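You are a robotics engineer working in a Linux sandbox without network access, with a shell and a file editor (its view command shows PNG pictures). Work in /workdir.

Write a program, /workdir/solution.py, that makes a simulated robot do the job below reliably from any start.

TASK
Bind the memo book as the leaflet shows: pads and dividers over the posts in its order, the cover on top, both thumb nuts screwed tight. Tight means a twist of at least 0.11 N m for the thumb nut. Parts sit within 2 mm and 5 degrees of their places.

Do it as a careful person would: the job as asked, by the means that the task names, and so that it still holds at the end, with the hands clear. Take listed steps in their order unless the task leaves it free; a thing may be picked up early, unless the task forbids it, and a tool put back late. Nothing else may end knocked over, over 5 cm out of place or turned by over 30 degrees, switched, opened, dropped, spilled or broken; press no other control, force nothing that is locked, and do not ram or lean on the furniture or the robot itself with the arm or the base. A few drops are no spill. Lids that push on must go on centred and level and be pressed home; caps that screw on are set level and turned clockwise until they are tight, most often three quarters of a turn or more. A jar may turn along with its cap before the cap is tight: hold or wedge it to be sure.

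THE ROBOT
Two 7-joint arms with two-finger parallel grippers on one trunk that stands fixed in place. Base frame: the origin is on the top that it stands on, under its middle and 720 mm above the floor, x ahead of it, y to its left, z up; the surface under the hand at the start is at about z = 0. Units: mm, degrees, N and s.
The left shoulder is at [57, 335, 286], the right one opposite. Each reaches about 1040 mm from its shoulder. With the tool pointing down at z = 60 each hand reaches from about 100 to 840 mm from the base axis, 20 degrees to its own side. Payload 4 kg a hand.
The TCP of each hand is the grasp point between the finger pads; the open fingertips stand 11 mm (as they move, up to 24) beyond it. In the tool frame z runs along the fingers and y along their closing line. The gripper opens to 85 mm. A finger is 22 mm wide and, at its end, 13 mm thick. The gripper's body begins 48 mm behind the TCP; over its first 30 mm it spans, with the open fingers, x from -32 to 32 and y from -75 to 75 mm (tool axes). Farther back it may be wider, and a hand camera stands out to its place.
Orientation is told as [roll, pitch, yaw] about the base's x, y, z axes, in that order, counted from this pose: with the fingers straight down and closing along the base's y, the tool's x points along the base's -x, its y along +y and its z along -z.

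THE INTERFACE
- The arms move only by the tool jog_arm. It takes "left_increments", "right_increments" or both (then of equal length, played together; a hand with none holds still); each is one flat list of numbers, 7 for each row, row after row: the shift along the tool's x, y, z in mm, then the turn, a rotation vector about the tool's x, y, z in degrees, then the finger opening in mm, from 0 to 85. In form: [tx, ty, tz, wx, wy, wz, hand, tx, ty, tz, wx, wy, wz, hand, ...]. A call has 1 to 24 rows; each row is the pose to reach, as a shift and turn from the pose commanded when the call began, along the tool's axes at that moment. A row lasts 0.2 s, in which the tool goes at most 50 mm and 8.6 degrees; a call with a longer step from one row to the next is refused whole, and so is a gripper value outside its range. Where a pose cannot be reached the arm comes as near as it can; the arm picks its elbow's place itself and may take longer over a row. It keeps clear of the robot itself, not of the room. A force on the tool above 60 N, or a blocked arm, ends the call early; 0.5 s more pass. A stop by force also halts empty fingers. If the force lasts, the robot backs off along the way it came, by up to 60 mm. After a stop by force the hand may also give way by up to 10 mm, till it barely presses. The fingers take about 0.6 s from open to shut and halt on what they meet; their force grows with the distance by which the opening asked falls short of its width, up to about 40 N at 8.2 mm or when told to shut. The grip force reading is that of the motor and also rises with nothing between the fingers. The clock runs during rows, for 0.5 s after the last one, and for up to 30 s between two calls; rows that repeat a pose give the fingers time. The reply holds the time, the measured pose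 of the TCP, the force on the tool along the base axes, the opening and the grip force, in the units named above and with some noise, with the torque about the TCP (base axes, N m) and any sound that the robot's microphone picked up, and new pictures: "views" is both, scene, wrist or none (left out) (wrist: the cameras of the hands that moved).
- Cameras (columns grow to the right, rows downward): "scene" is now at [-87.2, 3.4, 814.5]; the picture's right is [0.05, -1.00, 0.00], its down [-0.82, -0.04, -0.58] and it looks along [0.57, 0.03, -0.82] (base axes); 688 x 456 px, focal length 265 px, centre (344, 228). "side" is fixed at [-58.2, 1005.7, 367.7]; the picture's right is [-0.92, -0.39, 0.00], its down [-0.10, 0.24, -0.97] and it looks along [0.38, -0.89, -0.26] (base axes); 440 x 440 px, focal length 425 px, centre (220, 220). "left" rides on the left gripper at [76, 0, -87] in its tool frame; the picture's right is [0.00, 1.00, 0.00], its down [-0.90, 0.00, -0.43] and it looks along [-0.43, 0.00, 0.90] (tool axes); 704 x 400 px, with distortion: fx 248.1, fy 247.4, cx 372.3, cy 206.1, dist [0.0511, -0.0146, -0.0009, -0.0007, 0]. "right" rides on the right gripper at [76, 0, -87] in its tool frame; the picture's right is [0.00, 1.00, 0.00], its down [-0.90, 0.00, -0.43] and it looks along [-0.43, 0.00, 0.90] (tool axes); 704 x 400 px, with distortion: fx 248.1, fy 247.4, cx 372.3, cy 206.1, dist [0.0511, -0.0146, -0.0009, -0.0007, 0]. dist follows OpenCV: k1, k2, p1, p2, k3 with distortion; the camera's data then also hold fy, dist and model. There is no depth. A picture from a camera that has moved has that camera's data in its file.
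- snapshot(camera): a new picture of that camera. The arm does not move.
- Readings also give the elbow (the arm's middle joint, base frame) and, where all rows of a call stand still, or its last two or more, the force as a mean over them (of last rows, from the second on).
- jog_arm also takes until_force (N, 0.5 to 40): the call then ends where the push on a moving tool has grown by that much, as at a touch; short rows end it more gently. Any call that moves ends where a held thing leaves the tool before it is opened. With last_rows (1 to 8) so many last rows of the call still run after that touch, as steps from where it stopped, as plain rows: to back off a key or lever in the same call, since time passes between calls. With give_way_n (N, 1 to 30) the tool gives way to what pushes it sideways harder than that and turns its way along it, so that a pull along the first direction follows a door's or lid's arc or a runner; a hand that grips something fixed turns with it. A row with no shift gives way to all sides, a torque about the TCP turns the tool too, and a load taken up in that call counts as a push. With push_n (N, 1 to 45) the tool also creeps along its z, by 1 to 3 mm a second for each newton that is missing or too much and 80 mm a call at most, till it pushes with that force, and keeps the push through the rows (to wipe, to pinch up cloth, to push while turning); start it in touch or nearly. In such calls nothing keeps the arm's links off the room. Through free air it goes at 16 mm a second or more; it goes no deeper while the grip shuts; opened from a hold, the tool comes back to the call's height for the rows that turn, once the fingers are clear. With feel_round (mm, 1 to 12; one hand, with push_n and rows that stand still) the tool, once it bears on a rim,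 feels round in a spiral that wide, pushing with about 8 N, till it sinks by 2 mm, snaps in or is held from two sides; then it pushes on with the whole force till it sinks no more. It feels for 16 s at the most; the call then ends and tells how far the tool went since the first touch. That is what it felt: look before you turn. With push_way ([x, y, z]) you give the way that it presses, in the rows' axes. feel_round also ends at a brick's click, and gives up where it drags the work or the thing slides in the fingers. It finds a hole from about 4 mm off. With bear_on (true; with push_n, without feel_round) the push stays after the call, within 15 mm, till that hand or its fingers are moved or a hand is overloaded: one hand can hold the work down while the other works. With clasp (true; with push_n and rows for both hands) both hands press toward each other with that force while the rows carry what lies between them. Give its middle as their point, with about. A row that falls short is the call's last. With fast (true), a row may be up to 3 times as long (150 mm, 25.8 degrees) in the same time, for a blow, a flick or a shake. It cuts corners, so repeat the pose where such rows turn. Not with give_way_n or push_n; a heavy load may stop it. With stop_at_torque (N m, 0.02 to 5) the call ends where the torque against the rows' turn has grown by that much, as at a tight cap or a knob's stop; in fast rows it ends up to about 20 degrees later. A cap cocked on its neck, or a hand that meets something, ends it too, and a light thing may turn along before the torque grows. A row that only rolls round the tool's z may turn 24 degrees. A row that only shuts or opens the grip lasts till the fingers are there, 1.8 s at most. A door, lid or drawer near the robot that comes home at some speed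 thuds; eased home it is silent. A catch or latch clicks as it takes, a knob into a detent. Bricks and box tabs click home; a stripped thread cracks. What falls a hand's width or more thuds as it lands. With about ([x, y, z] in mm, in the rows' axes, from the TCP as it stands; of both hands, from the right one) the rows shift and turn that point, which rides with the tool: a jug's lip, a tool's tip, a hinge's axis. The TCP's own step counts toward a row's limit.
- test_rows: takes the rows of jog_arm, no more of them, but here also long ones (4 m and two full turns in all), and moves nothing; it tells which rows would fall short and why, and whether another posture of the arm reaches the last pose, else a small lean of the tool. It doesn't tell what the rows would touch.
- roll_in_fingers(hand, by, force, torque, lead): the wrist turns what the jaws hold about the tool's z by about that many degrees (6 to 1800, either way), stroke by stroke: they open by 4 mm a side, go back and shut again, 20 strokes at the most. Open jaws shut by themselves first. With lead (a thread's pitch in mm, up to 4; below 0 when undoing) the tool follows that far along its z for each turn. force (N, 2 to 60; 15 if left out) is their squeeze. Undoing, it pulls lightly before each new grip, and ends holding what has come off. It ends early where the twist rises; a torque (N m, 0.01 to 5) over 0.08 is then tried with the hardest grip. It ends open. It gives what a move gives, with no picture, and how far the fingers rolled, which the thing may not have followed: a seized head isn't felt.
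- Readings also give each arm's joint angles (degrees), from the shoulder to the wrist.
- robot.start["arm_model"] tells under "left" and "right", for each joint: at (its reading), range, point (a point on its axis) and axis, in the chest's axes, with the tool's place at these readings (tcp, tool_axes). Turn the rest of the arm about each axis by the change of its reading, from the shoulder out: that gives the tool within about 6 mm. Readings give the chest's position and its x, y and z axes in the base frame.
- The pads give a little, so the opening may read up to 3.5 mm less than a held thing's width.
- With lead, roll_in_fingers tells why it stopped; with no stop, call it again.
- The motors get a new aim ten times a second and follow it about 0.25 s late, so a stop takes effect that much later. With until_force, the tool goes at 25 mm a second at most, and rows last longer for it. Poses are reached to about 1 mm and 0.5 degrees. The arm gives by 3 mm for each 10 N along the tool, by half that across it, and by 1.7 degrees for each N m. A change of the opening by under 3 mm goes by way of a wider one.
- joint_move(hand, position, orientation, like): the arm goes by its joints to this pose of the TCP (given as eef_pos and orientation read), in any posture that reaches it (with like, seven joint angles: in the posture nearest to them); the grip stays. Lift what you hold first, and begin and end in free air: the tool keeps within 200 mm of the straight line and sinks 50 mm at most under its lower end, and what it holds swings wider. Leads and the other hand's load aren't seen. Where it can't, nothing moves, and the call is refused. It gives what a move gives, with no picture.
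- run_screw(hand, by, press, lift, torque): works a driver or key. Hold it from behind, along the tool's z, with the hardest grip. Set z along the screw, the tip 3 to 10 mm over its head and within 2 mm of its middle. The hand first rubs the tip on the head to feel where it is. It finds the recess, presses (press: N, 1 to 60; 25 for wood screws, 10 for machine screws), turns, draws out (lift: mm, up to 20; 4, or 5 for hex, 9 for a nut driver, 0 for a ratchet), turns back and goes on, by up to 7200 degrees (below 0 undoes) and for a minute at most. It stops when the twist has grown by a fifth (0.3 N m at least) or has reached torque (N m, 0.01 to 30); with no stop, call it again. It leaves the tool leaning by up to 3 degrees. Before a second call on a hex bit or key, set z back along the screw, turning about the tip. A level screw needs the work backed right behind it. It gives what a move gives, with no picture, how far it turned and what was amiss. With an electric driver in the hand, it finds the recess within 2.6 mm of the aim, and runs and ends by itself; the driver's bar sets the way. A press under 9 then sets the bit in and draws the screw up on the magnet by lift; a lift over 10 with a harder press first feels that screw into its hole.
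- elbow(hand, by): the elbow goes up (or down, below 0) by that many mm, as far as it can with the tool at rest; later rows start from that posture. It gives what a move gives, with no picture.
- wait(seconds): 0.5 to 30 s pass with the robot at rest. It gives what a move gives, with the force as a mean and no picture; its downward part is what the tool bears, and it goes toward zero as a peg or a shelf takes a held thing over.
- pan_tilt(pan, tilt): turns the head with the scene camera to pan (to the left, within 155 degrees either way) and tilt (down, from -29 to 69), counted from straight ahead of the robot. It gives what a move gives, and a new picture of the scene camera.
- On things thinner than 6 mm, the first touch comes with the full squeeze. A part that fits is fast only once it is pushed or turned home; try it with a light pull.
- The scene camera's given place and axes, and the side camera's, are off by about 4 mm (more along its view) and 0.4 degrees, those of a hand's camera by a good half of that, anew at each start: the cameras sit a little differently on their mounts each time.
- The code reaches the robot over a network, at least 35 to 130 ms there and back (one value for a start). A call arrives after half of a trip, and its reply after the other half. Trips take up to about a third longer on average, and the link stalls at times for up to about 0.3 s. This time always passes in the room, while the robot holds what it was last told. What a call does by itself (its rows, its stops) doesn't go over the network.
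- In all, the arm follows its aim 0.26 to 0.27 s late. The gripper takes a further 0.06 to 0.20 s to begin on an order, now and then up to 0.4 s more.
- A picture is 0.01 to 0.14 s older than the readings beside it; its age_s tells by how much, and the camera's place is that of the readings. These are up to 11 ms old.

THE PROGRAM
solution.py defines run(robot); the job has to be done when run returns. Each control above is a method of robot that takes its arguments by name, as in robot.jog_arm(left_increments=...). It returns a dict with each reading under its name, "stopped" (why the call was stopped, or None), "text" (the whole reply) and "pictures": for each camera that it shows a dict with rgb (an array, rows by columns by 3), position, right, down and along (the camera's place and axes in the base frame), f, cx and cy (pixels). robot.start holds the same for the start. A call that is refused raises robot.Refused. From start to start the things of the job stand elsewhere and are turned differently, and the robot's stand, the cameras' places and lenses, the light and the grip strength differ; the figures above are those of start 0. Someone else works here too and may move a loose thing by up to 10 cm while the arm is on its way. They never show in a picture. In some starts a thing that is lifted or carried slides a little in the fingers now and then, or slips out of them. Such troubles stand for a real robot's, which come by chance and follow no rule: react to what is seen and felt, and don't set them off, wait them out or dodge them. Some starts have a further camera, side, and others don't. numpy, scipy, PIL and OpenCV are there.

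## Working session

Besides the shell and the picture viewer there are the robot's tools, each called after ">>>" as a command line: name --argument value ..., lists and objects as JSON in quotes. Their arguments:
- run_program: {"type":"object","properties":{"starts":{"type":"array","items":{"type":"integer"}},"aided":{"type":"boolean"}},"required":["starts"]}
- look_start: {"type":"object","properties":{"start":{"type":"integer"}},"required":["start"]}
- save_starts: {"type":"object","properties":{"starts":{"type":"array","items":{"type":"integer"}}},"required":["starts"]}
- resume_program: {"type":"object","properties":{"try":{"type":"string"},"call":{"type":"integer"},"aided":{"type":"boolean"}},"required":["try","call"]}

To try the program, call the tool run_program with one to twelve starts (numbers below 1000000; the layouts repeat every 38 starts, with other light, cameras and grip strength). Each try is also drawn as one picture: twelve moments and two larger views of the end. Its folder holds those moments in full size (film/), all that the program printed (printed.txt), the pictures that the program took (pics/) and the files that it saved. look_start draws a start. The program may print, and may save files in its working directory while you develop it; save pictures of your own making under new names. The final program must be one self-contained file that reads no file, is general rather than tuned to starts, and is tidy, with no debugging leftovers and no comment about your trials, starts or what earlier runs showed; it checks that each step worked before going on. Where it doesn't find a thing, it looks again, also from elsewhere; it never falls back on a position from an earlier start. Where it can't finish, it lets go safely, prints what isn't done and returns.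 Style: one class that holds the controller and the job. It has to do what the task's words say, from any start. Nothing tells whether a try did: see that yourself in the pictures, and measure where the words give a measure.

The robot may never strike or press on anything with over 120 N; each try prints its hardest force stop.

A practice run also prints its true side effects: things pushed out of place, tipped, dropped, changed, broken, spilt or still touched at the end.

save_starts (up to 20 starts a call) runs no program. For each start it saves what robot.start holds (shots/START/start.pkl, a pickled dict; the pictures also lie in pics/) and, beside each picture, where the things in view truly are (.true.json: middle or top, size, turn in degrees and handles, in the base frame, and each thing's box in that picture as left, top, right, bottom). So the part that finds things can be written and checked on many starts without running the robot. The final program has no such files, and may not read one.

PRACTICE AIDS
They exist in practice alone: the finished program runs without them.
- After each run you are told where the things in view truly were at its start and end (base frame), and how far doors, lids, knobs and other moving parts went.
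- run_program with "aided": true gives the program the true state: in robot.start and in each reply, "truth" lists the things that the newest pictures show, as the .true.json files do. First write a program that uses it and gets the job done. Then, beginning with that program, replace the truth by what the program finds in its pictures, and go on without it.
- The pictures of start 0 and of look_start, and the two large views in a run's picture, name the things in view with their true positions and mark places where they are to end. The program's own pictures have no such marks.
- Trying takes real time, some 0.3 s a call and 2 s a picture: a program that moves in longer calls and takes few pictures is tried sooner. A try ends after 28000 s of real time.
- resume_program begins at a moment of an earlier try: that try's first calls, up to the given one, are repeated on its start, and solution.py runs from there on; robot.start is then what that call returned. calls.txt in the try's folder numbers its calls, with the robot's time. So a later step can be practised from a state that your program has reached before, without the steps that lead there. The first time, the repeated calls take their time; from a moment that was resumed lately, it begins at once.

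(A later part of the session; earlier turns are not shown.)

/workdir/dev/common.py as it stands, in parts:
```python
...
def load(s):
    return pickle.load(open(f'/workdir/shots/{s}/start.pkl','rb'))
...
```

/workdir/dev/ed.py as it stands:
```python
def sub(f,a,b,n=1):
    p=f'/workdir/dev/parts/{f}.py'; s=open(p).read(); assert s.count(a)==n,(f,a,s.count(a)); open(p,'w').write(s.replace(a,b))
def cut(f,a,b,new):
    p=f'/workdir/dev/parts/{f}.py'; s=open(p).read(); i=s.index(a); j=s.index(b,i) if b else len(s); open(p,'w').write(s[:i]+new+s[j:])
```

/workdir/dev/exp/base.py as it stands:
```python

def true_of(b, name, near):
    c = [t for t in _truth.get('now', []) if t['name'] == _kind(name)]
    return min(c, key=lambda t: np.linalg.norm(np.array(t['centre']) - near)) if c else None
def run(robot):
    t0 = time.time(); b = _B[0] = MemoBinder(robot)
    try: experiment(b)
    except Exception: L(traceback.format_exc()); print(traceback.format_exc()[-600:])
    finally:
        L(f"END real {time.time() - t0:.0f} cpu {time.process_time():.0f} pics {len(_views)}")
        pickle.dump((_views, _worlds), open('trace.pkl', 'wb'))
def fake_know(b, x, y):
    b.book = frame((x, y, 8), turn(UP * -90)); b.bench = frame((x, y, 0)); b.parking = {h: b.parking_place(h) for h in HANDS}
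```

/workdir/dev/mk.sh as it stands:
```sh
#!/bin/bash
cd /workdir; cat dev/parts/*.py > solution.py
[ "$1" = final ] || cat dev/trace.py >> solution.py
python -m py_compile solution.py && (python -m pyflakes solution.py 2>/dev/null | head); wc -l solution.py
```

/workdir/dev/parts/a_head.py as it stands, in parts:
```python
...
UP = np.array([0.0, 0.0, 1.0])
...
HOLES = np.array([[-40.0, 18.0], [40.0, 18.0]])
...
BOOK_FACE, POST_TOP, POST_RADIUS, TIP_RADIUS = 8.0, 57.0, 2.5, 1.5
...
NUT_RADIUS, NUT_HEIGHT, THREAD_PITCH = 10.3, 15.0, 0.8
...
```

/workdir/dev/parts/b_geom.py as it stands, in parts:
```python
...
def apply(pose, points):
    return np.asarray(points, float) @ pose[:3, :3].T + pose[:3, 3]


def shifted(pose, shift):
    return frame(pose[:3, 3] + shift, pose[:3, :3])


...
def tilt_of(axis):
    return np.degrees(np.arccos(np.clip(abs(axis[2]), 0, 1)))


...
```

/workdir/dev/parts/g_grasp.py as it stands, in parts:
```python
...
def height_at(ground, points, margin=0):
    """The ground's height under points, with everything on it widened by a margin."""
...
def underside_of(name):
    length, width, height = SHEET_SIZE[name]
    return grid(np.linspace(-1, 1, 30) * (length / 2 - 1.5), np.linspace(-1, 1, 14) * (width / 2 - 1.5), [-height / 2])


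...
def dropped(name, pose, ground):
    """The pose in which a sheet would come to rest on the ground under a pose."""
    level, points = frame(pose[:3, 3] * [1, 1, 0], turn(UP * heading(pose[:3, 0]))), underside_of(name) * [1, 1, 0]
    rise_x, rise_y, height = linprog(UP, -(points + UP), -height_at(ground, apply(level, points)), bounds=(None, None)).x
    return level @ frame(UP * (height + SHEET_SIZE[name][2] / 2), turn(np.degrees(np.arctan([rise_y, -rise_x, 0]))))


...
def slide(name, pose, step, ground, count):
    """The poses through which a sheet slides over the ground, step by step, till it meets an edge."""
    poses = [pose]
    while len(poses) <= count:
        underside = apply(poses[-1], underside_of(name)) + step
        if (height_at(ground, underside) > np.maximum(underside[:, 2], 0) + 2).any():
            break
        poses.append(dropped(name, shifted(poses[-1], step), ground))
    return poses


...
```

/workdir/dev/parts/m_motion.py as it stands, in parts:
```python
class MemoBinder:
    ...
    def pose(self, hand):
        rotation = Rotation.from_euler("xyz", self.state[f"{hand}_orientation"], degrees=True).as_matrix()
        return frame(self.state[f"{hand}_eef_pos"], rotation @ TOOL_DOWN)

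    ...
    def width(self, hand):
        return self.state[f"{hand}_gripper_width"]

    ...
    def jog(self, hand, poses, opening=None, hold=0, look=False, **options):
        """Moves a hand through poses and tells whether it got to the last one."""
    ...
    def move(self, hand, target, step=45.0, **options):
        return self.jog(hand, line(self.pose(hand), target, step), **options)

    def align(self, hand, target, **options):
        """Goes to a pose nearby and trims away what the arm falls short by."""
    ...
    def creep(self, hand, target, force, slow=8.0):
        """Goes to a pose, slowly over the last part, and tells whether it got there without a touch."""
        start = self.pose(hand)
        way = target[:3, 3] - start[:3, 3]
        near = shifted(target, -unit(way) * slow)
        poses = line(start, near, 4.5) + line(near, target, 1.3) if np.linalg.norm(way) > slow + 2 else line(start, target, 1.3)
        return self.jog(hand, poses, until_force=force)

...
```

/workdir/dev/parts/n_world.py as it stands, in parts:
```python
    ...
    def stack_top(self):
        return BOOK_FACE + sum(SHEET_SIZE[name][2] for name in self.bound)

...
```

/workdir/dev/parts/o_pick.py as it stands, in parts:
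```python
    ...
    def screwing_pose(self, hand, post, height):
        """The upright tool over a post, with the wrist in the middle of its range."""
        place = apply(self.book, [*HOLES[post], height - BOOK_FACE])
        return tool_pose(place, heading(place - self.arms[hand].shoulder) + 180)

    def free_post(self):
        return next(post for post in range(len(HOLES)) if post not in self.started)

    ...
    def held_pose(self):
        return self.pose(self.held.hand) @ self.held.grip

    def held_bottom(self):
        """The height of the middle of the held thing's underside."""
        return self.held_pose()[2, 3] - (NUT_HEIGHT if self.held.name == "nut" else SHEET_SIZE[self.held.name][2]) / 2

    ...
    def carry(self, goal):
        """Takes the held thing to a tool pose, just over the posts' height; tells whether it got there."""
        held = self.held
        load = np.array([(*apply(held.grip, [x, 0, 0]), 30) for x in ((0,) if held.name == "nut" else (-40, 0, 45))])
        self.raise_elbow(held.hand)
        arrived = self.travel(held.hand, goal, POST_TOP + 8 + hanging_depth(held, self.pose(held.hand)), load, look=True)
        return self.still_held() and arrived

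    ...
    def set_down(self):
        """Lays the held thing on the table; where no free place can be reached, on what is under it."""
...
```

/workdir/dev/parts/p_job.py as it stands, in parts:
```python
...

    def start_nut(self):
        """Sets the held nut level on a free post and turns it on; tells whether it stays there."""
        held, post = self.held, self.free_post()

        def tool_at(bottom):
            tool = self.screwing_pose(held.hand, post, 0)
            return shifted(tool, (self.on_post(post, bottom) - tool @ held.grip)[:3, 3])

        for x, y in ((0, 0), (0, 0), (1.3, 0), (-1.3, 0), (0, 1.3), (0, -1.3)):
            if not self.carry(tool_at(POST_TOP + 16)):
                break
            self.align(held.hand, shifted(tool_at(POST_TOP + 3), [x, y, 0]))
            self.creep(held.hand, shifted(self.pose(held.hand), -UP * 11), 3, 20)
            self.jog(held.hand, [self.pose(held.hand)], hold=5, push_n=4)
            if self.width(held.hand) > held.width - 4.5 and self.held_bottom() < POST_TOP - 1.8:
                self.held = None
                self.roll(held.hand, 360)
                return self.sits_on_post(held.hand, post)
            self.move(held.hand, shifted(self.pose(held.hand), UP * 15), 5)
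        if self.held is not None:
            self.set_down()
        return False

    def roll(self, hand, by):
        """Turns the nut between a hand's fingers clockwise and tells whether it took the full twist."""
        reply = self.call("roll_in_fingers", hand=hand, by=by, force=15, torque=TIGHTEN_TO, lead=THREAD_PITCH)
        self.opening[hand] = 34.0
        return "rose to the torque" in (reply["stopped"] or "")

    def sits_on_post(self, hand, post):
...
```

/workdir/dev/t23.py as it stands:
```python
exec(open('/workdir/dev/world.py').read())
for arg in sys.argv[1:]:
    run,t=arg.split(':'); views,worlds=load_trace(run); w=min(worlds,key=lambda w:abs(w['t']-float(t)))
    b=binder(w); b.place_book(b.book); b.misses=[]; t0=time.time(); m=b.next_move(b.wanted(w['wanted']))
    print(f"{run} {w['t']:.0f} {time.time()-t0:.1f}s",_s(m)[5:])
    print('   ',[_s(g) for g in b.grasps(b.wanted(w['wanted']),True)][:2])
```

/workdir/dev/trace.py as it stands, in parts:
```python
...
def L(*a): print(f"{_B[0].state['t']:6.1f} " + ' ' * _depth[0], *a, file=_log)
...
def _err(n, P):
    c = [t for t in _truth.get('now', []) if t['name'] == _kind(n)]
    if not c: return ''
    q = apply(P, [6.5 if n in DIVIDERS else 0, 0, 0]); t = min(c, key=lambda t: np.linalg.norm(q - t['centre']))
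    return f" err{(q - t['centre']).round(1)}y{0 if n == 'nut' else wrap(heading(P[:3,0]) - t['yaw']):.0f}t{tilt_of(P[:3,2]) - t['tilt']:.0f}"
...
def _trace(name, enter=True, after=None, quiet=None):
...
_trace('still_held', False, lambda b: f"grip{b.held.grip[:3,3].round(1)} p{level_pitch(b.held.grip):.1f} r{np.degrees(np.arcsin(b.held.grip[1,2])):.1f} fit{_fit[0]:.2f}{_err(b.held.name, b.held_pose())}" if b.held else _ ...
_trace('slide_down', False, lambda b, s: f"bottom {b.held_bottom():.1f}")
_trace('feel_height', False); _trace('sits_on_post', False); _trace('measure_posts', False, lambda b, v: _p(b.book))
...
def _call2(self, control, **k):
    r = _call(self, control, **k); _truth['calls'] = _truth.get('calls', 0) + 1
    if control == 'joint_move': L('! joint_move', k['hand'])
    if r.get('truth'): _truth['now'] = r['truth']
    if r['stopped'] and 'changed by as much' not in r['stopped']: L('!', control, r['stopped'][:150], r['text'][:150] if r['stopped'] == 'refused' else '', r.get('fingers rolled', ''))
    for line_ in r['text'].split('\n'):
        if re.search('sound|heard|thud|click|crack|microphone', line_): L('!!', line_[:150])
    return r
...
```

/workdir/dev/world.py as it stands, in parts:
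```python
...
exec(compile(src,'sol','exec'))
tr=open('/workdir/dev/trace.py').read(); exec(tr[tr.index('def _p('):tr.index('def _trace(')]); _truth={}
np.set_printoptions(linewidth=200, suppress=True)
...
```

```bash
cd /workdir; export OMP_NUM_THREADS=1 OPENBLAS_NUM_THREADS=1; cat dev/ed.py; python - <<'E'
exec(open('/workdir/dev/ed.py').read())
sub('g_grasp.py','''    """The poses through which a sheet slides over the ground, step by step, till it meets an edge."""
    poses = [pose]
    while len(poses) <= count:
        underside = apply(poses[-1], underside_of(name)) + step
        if (height_at(ground, underside) > np.maximum(underside[:, 2], 0) + 2).any():
            break
        poses.append(dropped(name, shifted(poses[-1], step), ground))
    return poses
''','''    """The poses through which a sheet slides over the ground, step by step, till it meets an edge or begins to rear up."""
    poses = [pose]
    while len(poses) <= count:
        underside, then = apply(poses[-1], underside_of(name)) + step, dropped(name, shifted(poses[-1], step), ground)
        if (height_at(ground, underside) > np.maximum(underside[:, 2], 0) + 2).any() \\
                or tilt_of(then[:3, 2]) > max(tilt_of(pose[:3, 2]) + 2, 12):
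            break
        poses.append(then)
    return poses
''')
E
python dev/t23.py 022_start46:385; python - <<'E'
import json,glob
for n in range(38):
    th={(t['name'],tuple(t['centre'])):t for f in glob.glob(f'/workdir/shots/{n}/pics/*.true.json') for t in json.load(open(f))['things']}
    print(n,[(t['name'].split()[-1],t['tilt']) for t in th.values() if t['tilt']>19 and t['name'] in('punched note pad','tab divider','front cover','thumb nut')],end='; ')
E
```

```text
def sub(f,a,b,n=1):
    p=f'/workdir/dev/parts/{f}.py'; s=open(p).read(); assert s.count(a)==n,(f,a,s.count(a)); open(p,'w').write(s.replace(a,b))
def cut(f,a,b,new):
    p=f'/workdir/dev/parts/{f}.py'; s=open(p).read(); i=s.index(a); j=s.index(b,i) if b else len(s); open(p,'w').write(s[:i]+new+s[j:])
022_start46 385 16.9s green(113.5,124.5,18.1 y-114 t29.5) s0.95 book=False [] push[r<74.9,141.9,25.0 y-24 t0> c2.8 by[ 32. -14.   0.] to(140.9,112.2,18.3 y-115 t12.9)]]
    ['grasp[r<112.3,121.6,21.4 y-114 t10> c8.0 u3 p-10 r-30 o65 b5.8]', 'grasp[r<112.7,124.9,23.8 y66 t8> c9.5 u0 p0 r22 o68 b3.2]']Traceback (most recent call last):
  File "<stdin>", line 2, in <module>
  File "<string>", line 2, in sub
FileNotFoundError: [Errno 2] No such file or directory: '/workdir/dev/parts/g_grasp.py.py'
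Traceback (most recent call last):
  File "<stdin>", line 4, in <module>
KeyError: 'tilt'
```

```bash
cd /workdir; export OMP_NUM_THREADS=1 OPENBLAS_NUM_THREADS=1; python - <<'E'
exec(open('/workdir/dev/ed.py').read())
sub('g_grasp','''    """The poses through which a sheet slides over the ground, step by step, till it meets an edge."""
    poses = [pose]
    while len(poses) <= count:
        underside = apply(poses[-1], underside_of(name)) + step
        if (height_at(ground, underside) > np.maximum(underside[:, 2], 0) + 2).any():
            break
        poses.append(dropped(name, shifted(poses[-1], step), ground))
    return poses
''','''    """The poses through which a sheet slides over the ground, step by step, till it meets an edge or begins to rear up."""
    poses = [pose]
    while len(poses) <= count:
        underside, then = apply(poses[-1], underside_of(name)) + step, dropped(name, shifted(poses[-1], step), ground)
        if (height_at(ground, underside) > np.maximum(underside[:, 2], 0) + 2).any() \\
                or tilt_of(then[:3, 2]) > max(tilt_of(pose[:3, 2]) + 2, 12):
            break
        poses.append(then)
    return poses
''')
E
python dev/t23.py 022_start46:385; python - <<'E'
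import json,glob
for n in range(38):
    th={(t['name'],tuple(t['centre'])):t for f in glob.glob(f'/workdir/shots/{n}/pics/*.true.json') for t in json.load(open(f))['things']}
    print(n,[(t['name'].split()[-1],t['tilt']) for t in th.values() if t.get('tilt',0)>19 and t['name'] in('punched note pad','tab divider','front cover','thumb nut')],end='; ')
E
```

```text
022_start46 385 10.9s green(113.5,124.5,18.1 y-114 t29.5) s0.95 book=False [] push[r<74.9,141.9,25.0 y-24 t0> c2.8 by[ 32. -14.   0.] to(140.9,112.2,18.3 y-115 t12.9)]]
    ['grasp[r<112.3,121.6,21.4 y-114 t10> c8.0 u3 p-10 r-30 o65 b5.8]', 'grasp[r<112.7,124.9,23.8 y66 t8> c9.5 u0 p0 r22 o68 b3.2]']
0 [('pad', 26), ('cover', 24)]; 1 []; 2 [('pad', 21)]; 3 []; 4 [('cover', 22)]; 5 []; 6 []; 7 []; 8 [('pad', 29), ('cover', 20)]; 9 []; 10 []; 11 []; 12 []; 13 []; 14 [('pad', 32)]; 15 []; 16 []; 17 []; 18 []; 19 [('pad', 29), ('cover', 21)]; 20 []; 21 [('pad', 22), ('pad', 36), ('cover', 21)]; 22 [('pad', 20)]; 23 [('cover', 26)]; 24 [('cover', 22)]; 25 []; 26 [('pad', 20)]; 27 [('pad', 24), ('pad', 34), ('cover', 25)]; 28 []; 29 [('pad', 24)]; 30 [('cover', 22)]; 31 [('nut', 90)]; 32 []; 33 [('pad', 22), ('cover', 21)]; 34 []; 35 [('pad', 25)]; 36 []; 37 []; 
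```

```bash
cd /workdir; export OMP_NUM_THREADS=1 OPENBLAS_NUM_THREADS=1; python - <<'E'
exec(open('/workdir/dev/ed.py').read())
sub('g_grasp','''till it meets an edge or begins to rear up."""''','''till it meets an edge or has to climb."""''')
sub('g_grasp',''' \\
                or tilt_of(then[:3, 2]) > max(tilt_of(pose[:3, 2]) + 2, 12):''',''' or then[2, 3] > pose[2, 3] + 1.5:''')
E
python dev/t23.py 022_start46:385; (python dev/layout.py 8 21 23 24 27 > /tmp/l1.txt &  python dev/layout.py 30 33 3 5 13 6 > /tmp/l2.txt; wait); cat /tmp/l1.txt /tmp/l2.txt
```

```text
022_start46 385 13.3s green(113.5,124.5,18.1 y-114 t29.5) s0.95 book=False [] push[r<152.0,189.5,32.6 y-114 t25> c3.7 by[-14. -32.   0.] to(101.2,97.2,14.0 y-114 t9.9)]]
    ['grasp[r<112.3,121.6,21.4 y-114 t10> c8.0 u3 p-10 r-30 o65 b5.8]', 'grasp[r<112.7,124.9,23.8 y66 t8> c9.5 u0 p0 r22 o68 b3.2]']
Still running in the background as job /tmp/bash_jobs.1000/c65702e135eb (pid 2541).
```

```bash
cd /workdir; python - <<'E'
exec(open('/workdir/dev/ed.py').read())
cut('p_job','    def start_nut(self):','    def roll(self','''    def nut_tool(self, post, spot, bottom):
        """The tool pose that holds the nut upright over a spot of the book, with its underside at a height."""
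        tool = self.screwing_pose(self.held.hand, post, 0)
        return shifted(tool, apply(self.book, [*spot, bottom - BOOK_FACE + NUT_HEIGHT / 2]) - (tool @ self.held.grip)[:3, 3])

    def gauge_nut(self, post):
        """Stands the held nut on the cover to learn how deep it sits in the fingers; a picture only tells its direction."""
        held, top, spot = self.held, self.stack_top(), (HOLES[post, 0] / 4, -8)
        self.align(held.hand, self.nut_tool(post, spot, POST_TOP + 10))
        if not self.creep(held.hand, self.nut_tool(post, spot, top - 6), 3, 13):
            ray = (held.grip - self.mounts[held.hand])[:3, 3]
            held.grip = shifted(held.grip, ray / ray[2] * np.clip(self.held_bottom() - top, -6, 6))
        self.move(held.hand, self.nut_tool(post, spot, POST_TOP + 8), 10)

    def start_nut(self):
        """Sets the held nut level on a free post and turns it on; tells whether it stays there."""
        held, post = self.held, self.free_post()
        for aside in ((0, 0), (0, 0), (2, 0), (-2, 0), (0, 2), (0, -2)):
            if not self.carry(self.nut_tool(post, HOLES[post], POST_TOP + 16)):
                break
            self.gauge_nut(post)
            self.align(held.hand, self.nut_tool(post, HOLES[post] + aside, POST_TOP + 3))
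            self.creep(held.hand, shifted(self.pose(held.hand), -UP * 11), 3, 20)
            self.jog(held.hand, [self.pose(held.hand)], hold=5, push_n=4)
            if self.width(held.hand) > held.width - 4.5 and self.held_bottom() < POST_TOP - 1.8:
                self.held = None
                self.roll(held.hand, 360)
                return self.sits_on_post(held.hand, post)
            self.move(held.hand, shifted(self.pose(held.hand), UP * 15), 5)
        if self.held is not None:
            self.set_down()
        return False

''')
s=open('/workdir/dev/trace.py').read()
if 'gauge_nut' not in s:
    s=s.replace("_trace('slide_down'","_trace('gauge_nut', False, lambda b, p: f\"grip{b.held.grip[:3,3].round(1)}{_err('nut', b.held_pose())}\")\n_trace('slide_down'")
    s=s.replace("    if control == 'joint_move'","    if 'push_n' in k and self.held: L('pushed', f'bottom {self.held_bottom():.1f}')\n    if control == 'joint_move'")
    open('/workdir/dev/trace.py','w').write(s)
E
cat dev/x.sh dev/exp/sill.py; ls dev/exp; grep -n "1205.8\|1206\.\|1204" runs/022_start52/calls.txt | cut -c1-150
```

```text
#!/bin/bash
cd /workdir; cat dev/parts/*.py dev/trace.py dev/exp/base.py dev/exp/$1.py > solution.py; python -m py_compile solution.py
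def adopt(b, run, t):
    views, worlds = pickle.load(open(f'/workdir/runs/{run}/trace.pkl', 'rb')); w = max((w for w in worlds if w['t'] < t + 0.1), key=lambda w: w['t'])
    for k in ('sheets', 'nuts', 'boards', 'leaflet', 'bound', 'started'): setattr(b, k, w[k])
    b.place_book(w['book'])
    for t in b.loose_things(): t.views = b.close_views
def experiment(b):
    five = b.state['left_eef_pos'] and find_book([b.view(c) for c in ('scene', *HANDS)]).pose[1, 3] > -100
    run, t, hand = ('017_start81', 581.6, 'left') if five else ('017_start79', 838.7, 'right')
    adopt(b, run, t); g = b.grasps(b.sheets['cover'], True, hands=[hand])[0]; print(_s(g))
    b.take_turn(hand); print(b.travel(hand, b.hover(g.tool), 130, opening=85))
    b.opening[hand] = 71.0
    r = b.call('jog_arm', **b.rows(hand, line(b.pose(hand), g.tool @ APPROACH, 20) + [g.tool @ APPROACH]), until_force=6); print(r['text'][:600])
    b.move(hand, b.hover(g.tool), 15, opening=85); b.opening[hand] = 71.0
    for p in line(b.pose(hand), g.tool @ APPROACH, 4) + line(g.tool @ APPROACH, g.tool, 3):
        b.jog(hand, [p], hold=2); S = hand_spheres(71); P = b.pose(hand)
        d = [box_distance(apply(P, S[:, :3]), s) - S[:, 3] for s in (b.sill(), b.cards()[0])]
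        print(_hand(b, hand), b.state[hand + '_ft_torque'], [(round(x.min()), int(x.argmin())) for x in d])
        if np.linalg.norm(b.force(hand)) > 12: break
base.py
flat.py
flat2.py
flat3.py
hand.py
sill.py
sill2.py
sill3.py
438:438 1204.1 s roll_in_fingers
439:439 1205.8 s jog_arm
```

```bash
cd /workdir; cat /tmp/l1.txt /tmp/l2.txt; cat dev/exp/base.py
```

```text
8 [ 290. -120.] ['pink~3'] ['pink c6.7', 'green c6.0', 'push cover c2.8'] 81s
21 [ 290. -320.]  ['aside green c0.9', 'aside blue c2.3'] 120s
23 [290. 180.]  ['push cover c3.5'] 47s
24 [290. -20.] ['teal~18', 'purple~18', 'blue~12'] ['aside blue c3.5', 'push purple c6.4'] 80s
27 [ 290. -120.]  ['aside cover c1.2', 'push purple c7.6'] 95s
30 [290. -20.]  ['aside green c2.6', 'push blue c5.4', 'aside blue c0.3', 'push cover c4.5'] 120s
33 [ 290. -120.] ['green~3'] ['cover c8.9'] 61s
3 [ 290. -320.] ['cover~4'] ['aside blue c0.1', '**STUCK cover(624.0,-29.0,1.5 y74 t0.0)'] 111s
5 [290.  30.]  ['aside blue c0.3', 'cover c10.7'] 49s
13 [ 290. -420.]  ['aside blue c0.2', 'push green c6.4'] 122s
6 [290. 180.] ['teal~18', 'purple~18', 'blue~18'] ['push green c6.2', 'aside blue c0.2'] 98s

def true_of(b, name, near):
    c = [t for t in _truth.get('now', []) if t['name'] == _kind(name)]
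    return min(c, key=lambda t: np.linalg.norm(np.array(t['centre']) - near)) if c else None
def run(robot):
    t0 = time.time(); b = _B[0] = MemoBinder(robot)
    try: experiment(b)
    except Exception: L(traceback.format_exc()); print(traceback.format_exc()[-600:])
    finally:
        L(f"END real {time.time() - t0:.0f} cpu {time.process_time():.0f} pics {len(_views)}")
        pickle.dump((_views, _worlds), open('trace.pkl', 'wb'))
def fake_know(b, x, y):
    b.book = frame((x, y, 8), turn(UP * -90)); b.bench = frame((x, y, 0)); b.parking = {h: b.parking_place(h) for h in HANDS}
```

```bash
cd /workdir; export OMP_NUM_THREADS=1 OPENBLAS_NUM_THREADS=1; python dev/t23.py 017_start79:859 017_start165:477 017_start82:384 017_start79:899| cut -c1-250; python dev/layout.py 3 -v | cut -c1-200 | tail -8; grep -E "cover" runs/018_start79/log.txt | cut -c1-220 | head; tail -3 runs/018_start79/log.txt | cut -c1-200
```

```text
017_start79 859 17.7s cover(623.7,-28.8,4.5 y74 t5.3) s0.95 book=False [] push[r<594.8,-93.5,28.9 y-106 t35> c7.8 by[17. 58.  0.] to(639.0,24.0,1.5 y74 t0.0)]]
    ['grasp[r<625.3,-29.7,23.7 y74 t12> c9.4 u-1 p10 r0 o71 b2.6]', 'grasp[l<625.3,-29.7,23.7 y74 t12> c9.8 u-1 p10 r0 o71 b2.6]']
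017_start165 478 39.6s green(84.7,-111.6,4.8 y82 t1.0) s0.85 book=False [] push[l<128.3,-117.6,30.9 y172 t0> c6.8 by[-35.   5.   0.] to(55.0,-107.4,4.0 y82 t0.0)]]
    ['grasp[r<88.1,-87.6,27.7 y-98 t10> c9.3 u24 p-10 r0 o69 b1.6]', 'grasp[l<83.8,-111.5,26.2 y82 t10> c11.6 u-0 p10 r-2 o69 b1.8]']
017_start82 385 57.6s green(168.8,363.3,3.7 y-90 t0.4) s0.96 book=False [] push[r<130.6,353.4,28.9 y180 t35> c6.4 by[60. -0.  0.] to(223.8,363.1,4.0 y-90 t0.0)]]
    ['grasp[l<169.1,417.6,21.8 y90 t30> c11.4 u-54 p30 r-0 o69 b9.2]', 'grasp[l<169.1,417.6,21.8 y-90 t30> c11.6 u-54 p-30 r0 o69 b9.2]']
017_start79 900 3.0s cover(631.9,22.5,1.8 y76 t0.1) s0.93 book=True ['l2.9', 'l3.9', 'r5.8', 'r6.4'] grasp[l<634.9,34.8,20.1 y76 t10> c2.9 u13 p-10 r0 o71 b3.0]]
    ['grasp[l<634.9,34.8,20.1 y76 t10> c2.9 u13 p-10 r0 o71 b3.0]', 'grasp[l<634.0,31.1,21.1 y-104 t20> c3.9 u9 p20 r-0 o71 b3.2]']
    teal(299.7,-543.5,19.0 y-87 t0.0) s0.90 book=True ['r3.7', 'r3.8', 'l11.2', 'l11.3'] grasp[r<299.7,-543.5,35.0 y93 t0> c3.7 u0 p0 r0 o69 b2.9]]
    green(149.0,-35.0,4.0 y81 t0.0) s0.90 book=True ['l1.9', 'l2.5', 'r4.5'] grasp[l<146.5,-50.8,21.2 y81 t0> c1.9 u-16 p0 r0 o69 b4.7]]
    purple(125.7,-551.5,19.0 y-87 t0.0) s0.90 book=True ['r4.2', 'r7.2'] grasp[r<126.6,-558.0,33.5 y93 t10> c4.2 u7 p-10 r3 o69 b6.6]]
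    blue(370.0,-140.0,4.0 y-173 t0.0) s0.90 book=True ['l1.7', 'l2.0', 'r3.6', 'r4.0'] grasp[l<373.0,-139.6,21.0 y7 t10> c1.7 u-3 p10 r-0 o69 b8.1]]
    cover(624.0,-29.0,1.5 y74 t0.0) s0.90 book=True [] ]
    nut(273.0,-179.0,8.0 y0 t0.0) s0.90 book=True ['l0.4', 'l0.5', 'r4.9', 'r5.0'] grasp[l<273.0,-179.0,28.6 y-165 t0> c0.4 u0 p0 r0 o41 b11.0]]
    nut(217.0,-303.0,8.0 y0 t0.0) s0.90 book=True ['l3.9', 'l4.0', 'r6.2'] grasp[l<217.0,-303.0,28.6 y-165 t0> c3.9 u0 p0 r0 o41 b11.0]]
3 [ 290. -320.] ['cover~4'] ['aside blue c0.1', '**STUCK cover(624.0,-29.0,1.5 y74 t0.0)'] 99s
  28.4  END real 15 cpu 4 pics 3
```

```bash
cd /workdir; dev/mk.sh; python -m py_compile solution.py && wc -l solution.py; df -h /workdir | tail -1
```

```text
2201 solution.py
2201 solution.py
/dev/vda        252G  3.4G   78G   5% /
```

>>> run_program --starts '[130,173,99,138,177,102,141,180]' --aided true

```text
start 130: the program ran to its end; ended at 1115 s after 428 calls; force stops 0; side effects: none; picture: runs/023_start130/film.png
truly, at the start (base frame, mm): punched note pad middle [298.0, 98.0, 4.0], turned -104.0 degrees; tab divider middle [308.0, 221.0, 19.0], turned -88.0 degrees; punched note pad middle [217.0, -346.0, 15.0], turned 0.0 degrees; tab divider middle [467.0, -412.0, 19.0], turned -100.0 degrees; punched note pad middle [195.0, 159.0, 19.0], turned 92.0 degrees; tab divider middle [296.0, -381.0, 19.0], turned -101.0 degrees; punched note pad middle [201.0, -238.0, 4.0], turned 172.0 degrees; front cover middle [397.0, 8.0, 11.0], turned -63.0 degrees; thumb nut middle [417.0, -167.0, 8.0], turned 136.0 degrees; thumb nut middle [349.0, -141.0, 8.0], turned 176.0 degrees; page rest middle [425.0, -398.0, 9.0], turned -100.0 degrees; leaflet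 middle [607.0, -70.0, 118.0], turned -90.0 degrees; nut board middle [400.0, -70.0, 8.0], turned -90.0 degrees; page rest middle [351.0, 229.0, 9.0], turned -88.0 degrees; back cover middle [290.0, -70.0, 31.0], turned -90.0 degrees
truly, at the end (base frame, mm): punched note pad middle [290.0, -70.0, 12.0], turned -90.0 degrees; tab divider middle [290.0, -76.0, 17.0], turned -89.0 degrees; punched note pad middle [290.0, -70.0, 22.0], turned -89.0 degrees; tab divider middle [290.0, -77.0, 27.0], turned -89.0 degrees; punched note pad middle [290.0, -70.0, 32.0], turned -90.0 degrees; tab divider middle [290.0, -76.0, 37.0], turned -90.0 degrees; punched note pad middle [290.0, -70.0, 42.0], turned -90.0 degrees; front cover middle [290.0, -70.0, 47.0], turned -90.0 degrees; thumb nut middle [308.0, -110.0, 56.0], turned -90.0 degrees; thumb nut middle [307.0, -30.0, 56.0], turned -137.0 degrees; page rest middle [425.0, -398.0, 9.0], turned -100.0 degrees; page rest middle [351.0, 229.0, 9.0], turned -88.0 degrees; pen end knob middle [300.0, 475.0, 19.0], turned -90.0 degrees; beehive bead middle [250.0, 475.0, 22.0], turned -90.0 degrees; bead board middle [300.0, 500.0, 10.0], turned -90.0 degrees; round bead middle [250.0, 525.0, 19.0], turned -90.0 degrees
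The book is bound in the leaflet's order, and both nuts took 0.16 N m.

start 173: the program ran to its end; ended at 1657 s after 556 calls; force stops 0; side effects: none; picture: runs/023_start173/film.png
truly, at the start (base frame, mm): punched note pad middle [400.0, -242.0, 15.0], turned 73.0 degrees; tab divider middle [287.0, -15.0, 19.0], turned -93.0 degrees; punched note pad middle [432.0, -635.0, 18.0], turned -92.0 degrees; tab divider middle [303.0, -648.0, 19.0], turned -84.0 degrees; punched note pad middle [232.0, -26.0, 22.0], turned -73.0 degrees; tab divider middle [130.0, -666.0, 19.0], turned -84.0 degrees; punched note pad middle [99.0, -711.0, 20.0], turned -84.0 degrees; front cover middle [494.0, 20.0, 18.0], turned 49.0 degrees; thumb nut middle [191.0, -144.0, 8.0], turned 72.0 degrees; thumb nut middle [368.0, -433.0, 8.0], turned -172.0 degrees; page rest middle [331.0, -10.0, 9.0], turned -93.0 degrees; pen end knob middle [300.0, 225.0, 19.0], turned -90.0 degrees; beehive bead middle [250.0, 225.0, 22.0], turned -90.0 degrees; leaflet middle [593.0, -327.0, 118.0], turned -88.0 degrees; bead board middle [300.0, 250.0, 10.0], turned -90.0 degrees; back cover middle [290.0, -320.0, 31.0], turned -90.0 degrees
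truly, at the end (base frame, mm): punched note pad middle [290.0, -320.0, 12.0], turned -90.0 degrees; tab divider middle [290.0, -327.0, 17.0], turned -90.0 degrees; punched note pad middle [290.0, -320.0, 22.0], turned -90.0 degrees; tab divider middle [290.0, -326.0, 27.0], turned -90.0 degrees; punched note pad middle [290.0, -320.0, 32.0], turned -90.0 degrees; tab divider middle [290.0, -326.0, 37.0], turned -90.0 degrees; punched note pad middle [290.0, -320.0, 42.0], turned -90.0 degrees; front cover middle [290.0, -319.0, 47.0], turned -90.0 degrees; thumb nut middle [308.0, -279.0, 56.0], turned 74.0 degrees; thumb nut middle [308.0, -359.0, 56.0], turned -70.0 degrees; round bead middle [350.0, 275.0, 19.0], turned -90.0 degrees; page rest middle [259.0, -646.0, 9.0], turned -84.0 degrees; bead pattern card middle [584.0, 290.0, 128.0], turned -90.0 degrees; bead board middle [300.0, 250.0, 10.0], turned -90.0 degrees; round bead middle [250.0, 275.0, 19.0], turned -90.0 degrees; beehive bead middle [250.0, 225.0, 22.0], turned -90.0 degrees
The book is bound in the leaflet's order, and both nuts took 0.16 N m.

start 99: the program ran to its end; ended at 1191 s after 468 calls; force stops 0; side effects: none; picture: runs/023_start99/film.png
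truly, at the start (base frame, mm): punched note pad middle [243.0, 465.0, 24.0], turned -12.0 degrees; tab divider middle [277.0, 508.0, 19.0], turned -101.0 degrees; punched note pad middle [267.0, -169.0, 24.0], turned 155.0 degrees; tab divider middle [289.0, -128.0, 19.0], turned -85.0 degrees; punched note pad middle [205.0, 179.0, 4.0], turned -105.0 degrees; tab divider middle [116.0, -143.0, 19.0], turned -85.0 degrees; punched note pad middle [315.0, 38.0, 6.0], turned -71.0 degrees; front cover middle [502.0, 522.0, 14.0], turned -111.0 degrees; thumb nut middle [432.0, 92.0, 8.0], turned -49.0 degrees; thumb nut middle [413.0, 286.0, 8.0], turned 94.0 degrees; nut board middle [400.0, 180.0, 8.0], turned -90.0 degrees; back cover middle [290.0, 180.0, 31.0], turned -90.0 degrees; leaflet middle [607.0, 180.0, 118.0], turned -90.0 degrees; page rest middle [321.0, 506.0, 9.0], turned -101.0 degrees; page rest middle [246.0, -126.0, 9.0], turned -85.0 degrees; pen end knob middle [300.0, 725.0, 19.0], turned -90.0 degrees
truly, at the end (base frame, mm): punched note pad middle [290.0, 181.0, 12.0], turned -90.0 degrees; tab divider middle [291.0, 174.0, 17.0], turned -90.0 degrees; punched note pad middle [291.0, 181.0, 22.0], turned -89.0 degrees; tab divider middle [290.0, 174.0, 27.0], turned -90.0 degrees; punched note pad middle [290.0, 181.0, 32.0], turned -90.0 degrees; tab divider middle [291.0, 174.0, 37.0], turned -89.0 degrees; punched note pad middle [290.0, 181.0, 42.0], turned -89.0 degrees; front cover middle [290.0, 180.0, 47.0], turned -89.0 degrees; thumb nut middle [308.0, 220.0, 56.0], turned -38.0 degrees; thumb nut middle [308.0, 140.0, 56.0], turned 35.0 degrees; page rest middle [321.0, 506.0, 9.0], turned -101.0 degrees; beehive bead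 middle [250.0, 725.0, 22.0], turned -90.0 degrees; pen end knob middle [300.0, 725.0, 19.0], turned -90.0 degrees; bead board middle [300.0, 750.0, 10.0], turned -90.0 degrees; round bead middle [250.0, 775.0, 19.0], turned -90.0 degrees; spacer bead middle [300.0, 775.0, 16.0], turned -90.0 degrees
The book is bound in the leaflet's order, and both nuts took 0.16 N m.

start 138: the program ran to its end; ended at 1363 s after 520 calls; force stops 0; side effects: none; picture: runs/023_start138/film.png
truly, at the start (base frame, mm): punched note pad middle [349.0, 368.0, 23.0], turned 159.0 degrees; tab divider middle [282.0, 320.0, 19.0], turned -96.0 degrees; punched note pad middle [185.0, -169.0, 4.0], turned 165.0 degrees; tab divider middle [346.0, -371.0, 19.0], turned -90.0 degrees; punched note pad middle [191.0, 290.0, 22.0], turned 134.0 degrees; tab divider middle [171.0, -371.0, 19.0], turned -90.0 degrees; punched note pad middle [279.0, -440.0, 17.0], turned 75.0 degrees; front cover middle [498.0, 345.0, 16.0], turned -143.0 degrees; thumb nut middle [257.0, 162.0, 8.0], turned 56.0 degrees; thumb nut middle [385.0, 121.0, 8.0], turned 112.0 degrees; page rest middle [326.0, 322.0, 9.0], turned -96.0 degrees; leaflet middle [599.0, -9.0, 118.0], turned -91.0 degrees; nut board middle [400.0, -20.0, 8.0], turned -90.0 degrees; pen end knob middle [300.0, 525.0, 19.0], turned -90.0 degrees; bead pattern card middle [583.0, 590.0, 128.0], turned -90.0 degrees; round bead middle [350.0, 575.0, 19.0], turned -90.0 degrees
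truly, at the end (base frame, mm): punched note pad middle [289.0, -20.0, 12.0], turned -89.0 degrees; tab divider middle [290.0, -26.0, 17.0], turned -89.0 degrees; punched note pad middle [290.0, -20.0, 22.0], turned -90.0 degrees; tab divider middle [290.0, -27.0, 27.0], turned -90.0 degrees; punched note pad middle [290.0, -20.0, 32.0], turned -90.0 degrees; tab divider middle [290.0, -27.0, 37.0], turned -90.0 degrees; punched note pad middle [290.0, -20.0, 42.0], turned -90.0 degrees; front cover middle [290.0, -20.0, 47.0], turned -90.0 degrees; thumb nut middle [308.0, 20.0, 56.0], turned 133.0 degrees; thumb nut middle [308.0, -60.0, 56.0], turned 47.0 degrees; page rest middle [326.0, 322.0, 9.0], turned -96.0 degrees; page rest middle [302.0, -365.0, 9.0], turned -90.0 degrees; pen end knob middle [300.0, 525.0, 19.0], turned -90.0 degrees; beehive bead middle [250.0, 525.0, 22.0], turned -90.0 degrees; round bead middle [350.0, 575.0, 19.0], turned -90.0 degrees; bead board middle [300.0, 550.0, 10.0], turned -90.0 degrees
The book is bound in the leaflet's order, and both nuts took 0.16 N m.

start 177: the program ran to its end; ended at 1274 s after 445 calls; force stops 0; side effects: none; picture: runs/023_start177/film.png
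truly, at the start (base frame, mm): punched note pad middle [239.0, -49.0, 24.0], turned 177.0 degrees; tab divider middle [265.0, -102.0, 19.0], turned -96.0 degrees; punched note pad middle [285.0, -570.0, 17.0], turned -62.0 degrees; tab divider middle [328.0, -670.0, 19.0], turned -66.0 degrees; punched note pad middle [190.0, -397.0, 4.0], turned -69.0 degrees; tab divider middle [169.0, -741.0, 19.0], turned -66.0 degrees; punched note pad middle [109.0, -634.0, 14.0], turned -71.0 degrees; front cover middle [408.0, -362.0, 17.0], turned 37.0 degrees; thumb nut middle [375.0, -213.0, 8.0], turned 138.0 degrees; thumb nut middle [368.0, -515.0, 8.0], turned 134.0 degrees; bead pattern card middle [584.0, 190.0, 128.0], turned -90.0 degrees; back cover middle [290.0, -420.0, 31.0], turned -90.0 degrees; nut board middle [410.0, -384.0, 8.0], turned -93.0 degrees; leaflet middle [607.0, -420.0, 118.0], turned -90.0 degrees; page rest middle [309.0, -100.0, 9.0], turned -96.0 degrees; page rest middle [286.0, -682.0, 9.0], turned -66.0 degrees
truly, at the end (base frame, mm): punched note pad middle [290.0, -421.0, 12.0], turned -89.0 degrees; tab divider middle [290.0, -427.0, 17.0], turned -89.0 degrees; punched note pad middle [290.0, -421.0, 22.0], turned -89.0 degrees; tab divider middle [290.0, -427.0, 27.0], turned -89.0 degrees; punched note pad middle [290.0, -420.0, 32.0], turned -89.0 degrees; tab divider middle [290.0, -427.0, 37.0], turned -89.0 degrees; punched note pad middle [290.0, -420.0, 42.0], turned -89.0 degrees; front cover middle [290.0, -420.0, 47.0], turned -89.0 degrees; thumb nut middle [308.0, -460.0, 56.0], turned -159.0 degrees; thumb nut middle [308.0, -380.0, 56.0], turned 6.0 degrees; beadable pen middle [380.0, 340.0, 24.0], turned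 90.0 degrees; beadable pen middle [430.0, 340.0, 24.0], turned 90.0 degrees; pen display block middle [280.0, 340.0, 24.0], turned -90.0 degrees; pen rest middle [405.0, 340.0, 11.0], turned -90.0 degrees; round bead middle [350.0, 175.0, 19.0], turned -90.0 degrees; spacer bead middle [300.0, 175.0, 16.0], turned -90.0 degrees
The book is bound in the leaflet's order, and both nuts took 0.16 N m.

start 102: the program ran to its end; ended at 1285 s after 498 calls; force stops 0; side effects: none; picture: runs/023_start102/film.png
truly, at the start (base frame, mm): punched note pad middle [290.0, 85.0, 16.0], turned 143.0 degrees; tab divider middle [216.0, -20.0, 19.0], turned -82.0 degrees; punched note pad middle [387.0, -627.0, 21.0], turned 26.0 degrees; tab divider middle [413.0, -554.0, 19.0], turned -76.0 degrees; punched note pad middle [70.0, -128.0, 4.0], turned -21.0 degrees; tab divider middle [244.0, -595.0, 19.0], turned -76.0 degrees; punched note pad middle [377.0, -475.0, 19.0], turned -136.0 degrees; front cover middle [388.0, 63.0, 20.0], turned -70.0 degrees; thumb nut middle [200.0, -366.0, 8.0], turned -6.0 degrees; thumb nut middle [303.0, -336.0, 8.0], turned -172.0 degrees; page rest middle [369.0, -558.0, 9.0], turned -76.0 degrees; page rest middle [258.0, -7.0, 9.0], turned -82.0 degrees; nut board middle [400.0, -220.0, 8.0], turned -90.0 degrees; leaflet middle [597.0, -209.0, 118.0], turned -92.0 degrees; back cover middle [290.0, -220.0, 31.0], turned -90.0 degrees
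truly, at the end (base frame, mm): punched note pad middle [290.0, -219.0, 12.0], turned -89.0 degrees; tab divider middle [291.0, -225.0, 17.0], turned -89.0 degrees; punched note pad middle [290.0, -219.0, 22.0], turned -89.0 degrees; tab divider middle [290.0, -225.0, 27.0], turned -90.0 degrees; punched note pad middle [290.0, -219.0, 32.0], turned -90.0 degrees; tab divider middle [290.0, -226.0, 37.0], turned -90.0 degrees; punched note pad middle [290.0, -219.0, 42.0], turned -90.0 degrees; front cover middle [290.0, -219.0, 47.0], turned -90.0 degrees; thumb nut middle [308.0, -179.0, 56.0], turned 33.0 degrees; thumb nut middle [309.0, -259.0, 56.0], turned -64.0 degrees; round bead middle [350.0, 375.0, 19.0], turned -90.0 degrees; pen end knob middle [300.0, 325.0, 19.0], turned -90.0 degrees; spacer bead middle [300.0, 375.0, 16.0], turned -90.0 degrees; bead board middle [300.0, 350.0, 10.0], turned -90.0 degrees; beehive bead middle [250.0, 325.0, 22.0], turned -90.0 degrees; round bead middle [250.0, 375.0, 19.0], turned -90.0 degrees
The book is bound in the leaflet's order, and both nuts took 0.16 N m.

start 141: the program ran to its end; ended at 1320 s after 501 calls; force stops 0; side effects: none; picture: runs/023_start141/film.png
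truly, at the start (base frame, mm): punched note pad middle [327.0, 52.0, 4.0], turned 2.0 degrees; tab divider middle [254.0, 163.0, 19.0], turned -90.0 degrees; punched note pad middle [242.0, -332.0, 21.0], turned 158.0 degrees; tab divider middle [337.0, -406.0, 19.0], turned -93.0 degrees; punched note pad middle [89.0, 179.0, 13.0], turned -157.0 degrees; tab divider middle [163.0, -398.0, 19.0], turned -93.0 degrees; punched note pad middle [460.0, -455.0, 19.0], turned 76.0 degrees; front cover middle [297.0, 228.0, 21.0], turned 10.0 degrees; thumb nut middle [186.0, -168.0, 8.0], turned -125.0 degrees; thumb nut middle [226.0, -3.0, 8.0], turned 92.0 degrees; nut board middle [400.0, -120.0, 8.0], turned -90.0 degrees; back cover middle [290.0, -120.0, 31.0], turned -90.0 degrees; page rest middle [298.0, 169.0, 9.0], turned -90.0 degrees; leaflet middle [596.0, -158.0, 118.0], turned -90.0 degrees; page rest middle [294.0, -397.0, 9.0], turned -93.0 degrees
truly, at the end (base frame, mm): punched note pad middle [290.0, -120.0, 12.0], turned -90.0 degrees; tab divider middle [290.0, -126.0, 17.0], turned -89.0 degrees; punched note pad middle [290.0, -120.0, 22.0], turned -90.0 degrees; tab divider middle [290.0, -126.0, 27.0], turned -90.0 degrees; punched note pad middle [290.0, -120.0, 32.0], turned -90.0 degrees; tab divider middle [290.0, -126.0, 37.0], turned -90.0 degrees; punched note pad middle [290.0, -120.0, 42.0], turned -90.0 degrees; front cover middle [290.0, -120.0, 47.0], turned -89.0 degrees; thumb nut middle [308.0, -160.0, 56.0], turned -4.0 degrees; thumb nut middle [307.0, -80.0, 56.0], turned 99.0 degrees; page rest middle [294.0, -397.0, 9.0], turned -93.0 degrees; pen end knob middle [300.0, 425.0, 19.0], turned -90.0 degrees; beehive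 bead middle [250.0, 425.0, 22.0], turned -90.0 degrees; page rest middle [298.0, 169.0, 9.0], turned -90.0 degrees; bead board middle [300.0, 450.0, 10.0], turned -90.0 degrees; bead pattern card middle [584.0, 490.0, 128.0], turned -90.0 degrees
The book is bound in the leaflet's order, and both nuts took 0.16 N m.

start 180: the program ran to its end; ended at 1118 s after 422 calls; force stops 0; side effects: none; picture: runs/023_start180/film.png
truly, at the start (base frame, mm): punched note pad middle [516.0, 360.0, 22.0], turned 56.0 degrees; tab divider middle [343.0, 303.0, 19.0], turned -89.0 degrees; punched note pad middle [337.0, -382.0, 24.0], turned 178.0 degrees; tab divider middle [344.0, -336.0, 19.0], turned -98.0 degrees; punched note pad middle [300.0, 211.0, 15.0], turned 115.0 degrees; tab divider middle [171.0, -313.0, 19.0], turned -98.0 degrees; punched note pad middle [496.0, -368.0, 14.0], turned -163.0 degrees; front cover middle [243.0, 401.0, 13.0], turned -70.0 degrees; thumb nut middle [416.0, -132.0, 8.0], turned -150.0 degrees; thumb nut middle [143.0, -39.0, 8.0], turned -151.0 degrees; leaflet middle [587.0, 11.0, 118.0], turned -85.0 degrees; page rest middle [386.0, 310.0, 9.0], turned -89.0 degrees; nut board middle [400.0, -20.0, 8.0], turned -90.0 degrees; page rest middle [302.0, -324.0, 9.0], turned -98.0 degrees; back cover middle [290.0, -20.0, 31.0], turned -90.0 degrees
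truly, at the end (base frame, mm): punched note pad middle [289.0, -20.0, 12.0], turned -89.0 degrees; tab divider middle [290.0, -26.0, 17.0], turned -89.0 degrees; punched note pad middle [290.0, -20.0, 22.0], turned -89.0 degrees; tab divider middle [290.0, -26.0, 27.0], turned -89.0 degrees; punched note pad middle [289.0, -21.0, 32.0], turned -89.0 degrees; tab divider middle [290.0, -26.0, 37.0], turned -89.0 degrees; punched note pad middle [289.0, -21.0, 42.0], turned -90.0 degrees; front cover middle [290.0, -20.0, 47.0], turned -89.0 degrees; thumb nut middle [308.0, -60.0, 56.0], turned -154.0 degrees; thumb nut middle [307.0, 20.0, 56.0], turned 120.0 degrees; page rest middle [386.0, 310.0, 9.0], turned -89.0 degrees; page rest middle [302.0, -324.0, 9.0], turned -98.0 degrees; pen end knob middle [300.0, 525.0, 19.0], turned -90.0 degrees; beehive bead middle [250.0, 525.0, 22.0], turned -90.0 degrees; bead board middle [300.0, 550.0, 10.0], turned -90.0 degrees; bead pattern card middle [583.0, 590.0, 128.0], turned -90.0 degrees
The book is bound in the leaflet's order, and both nuts took 0.16 N m.
```

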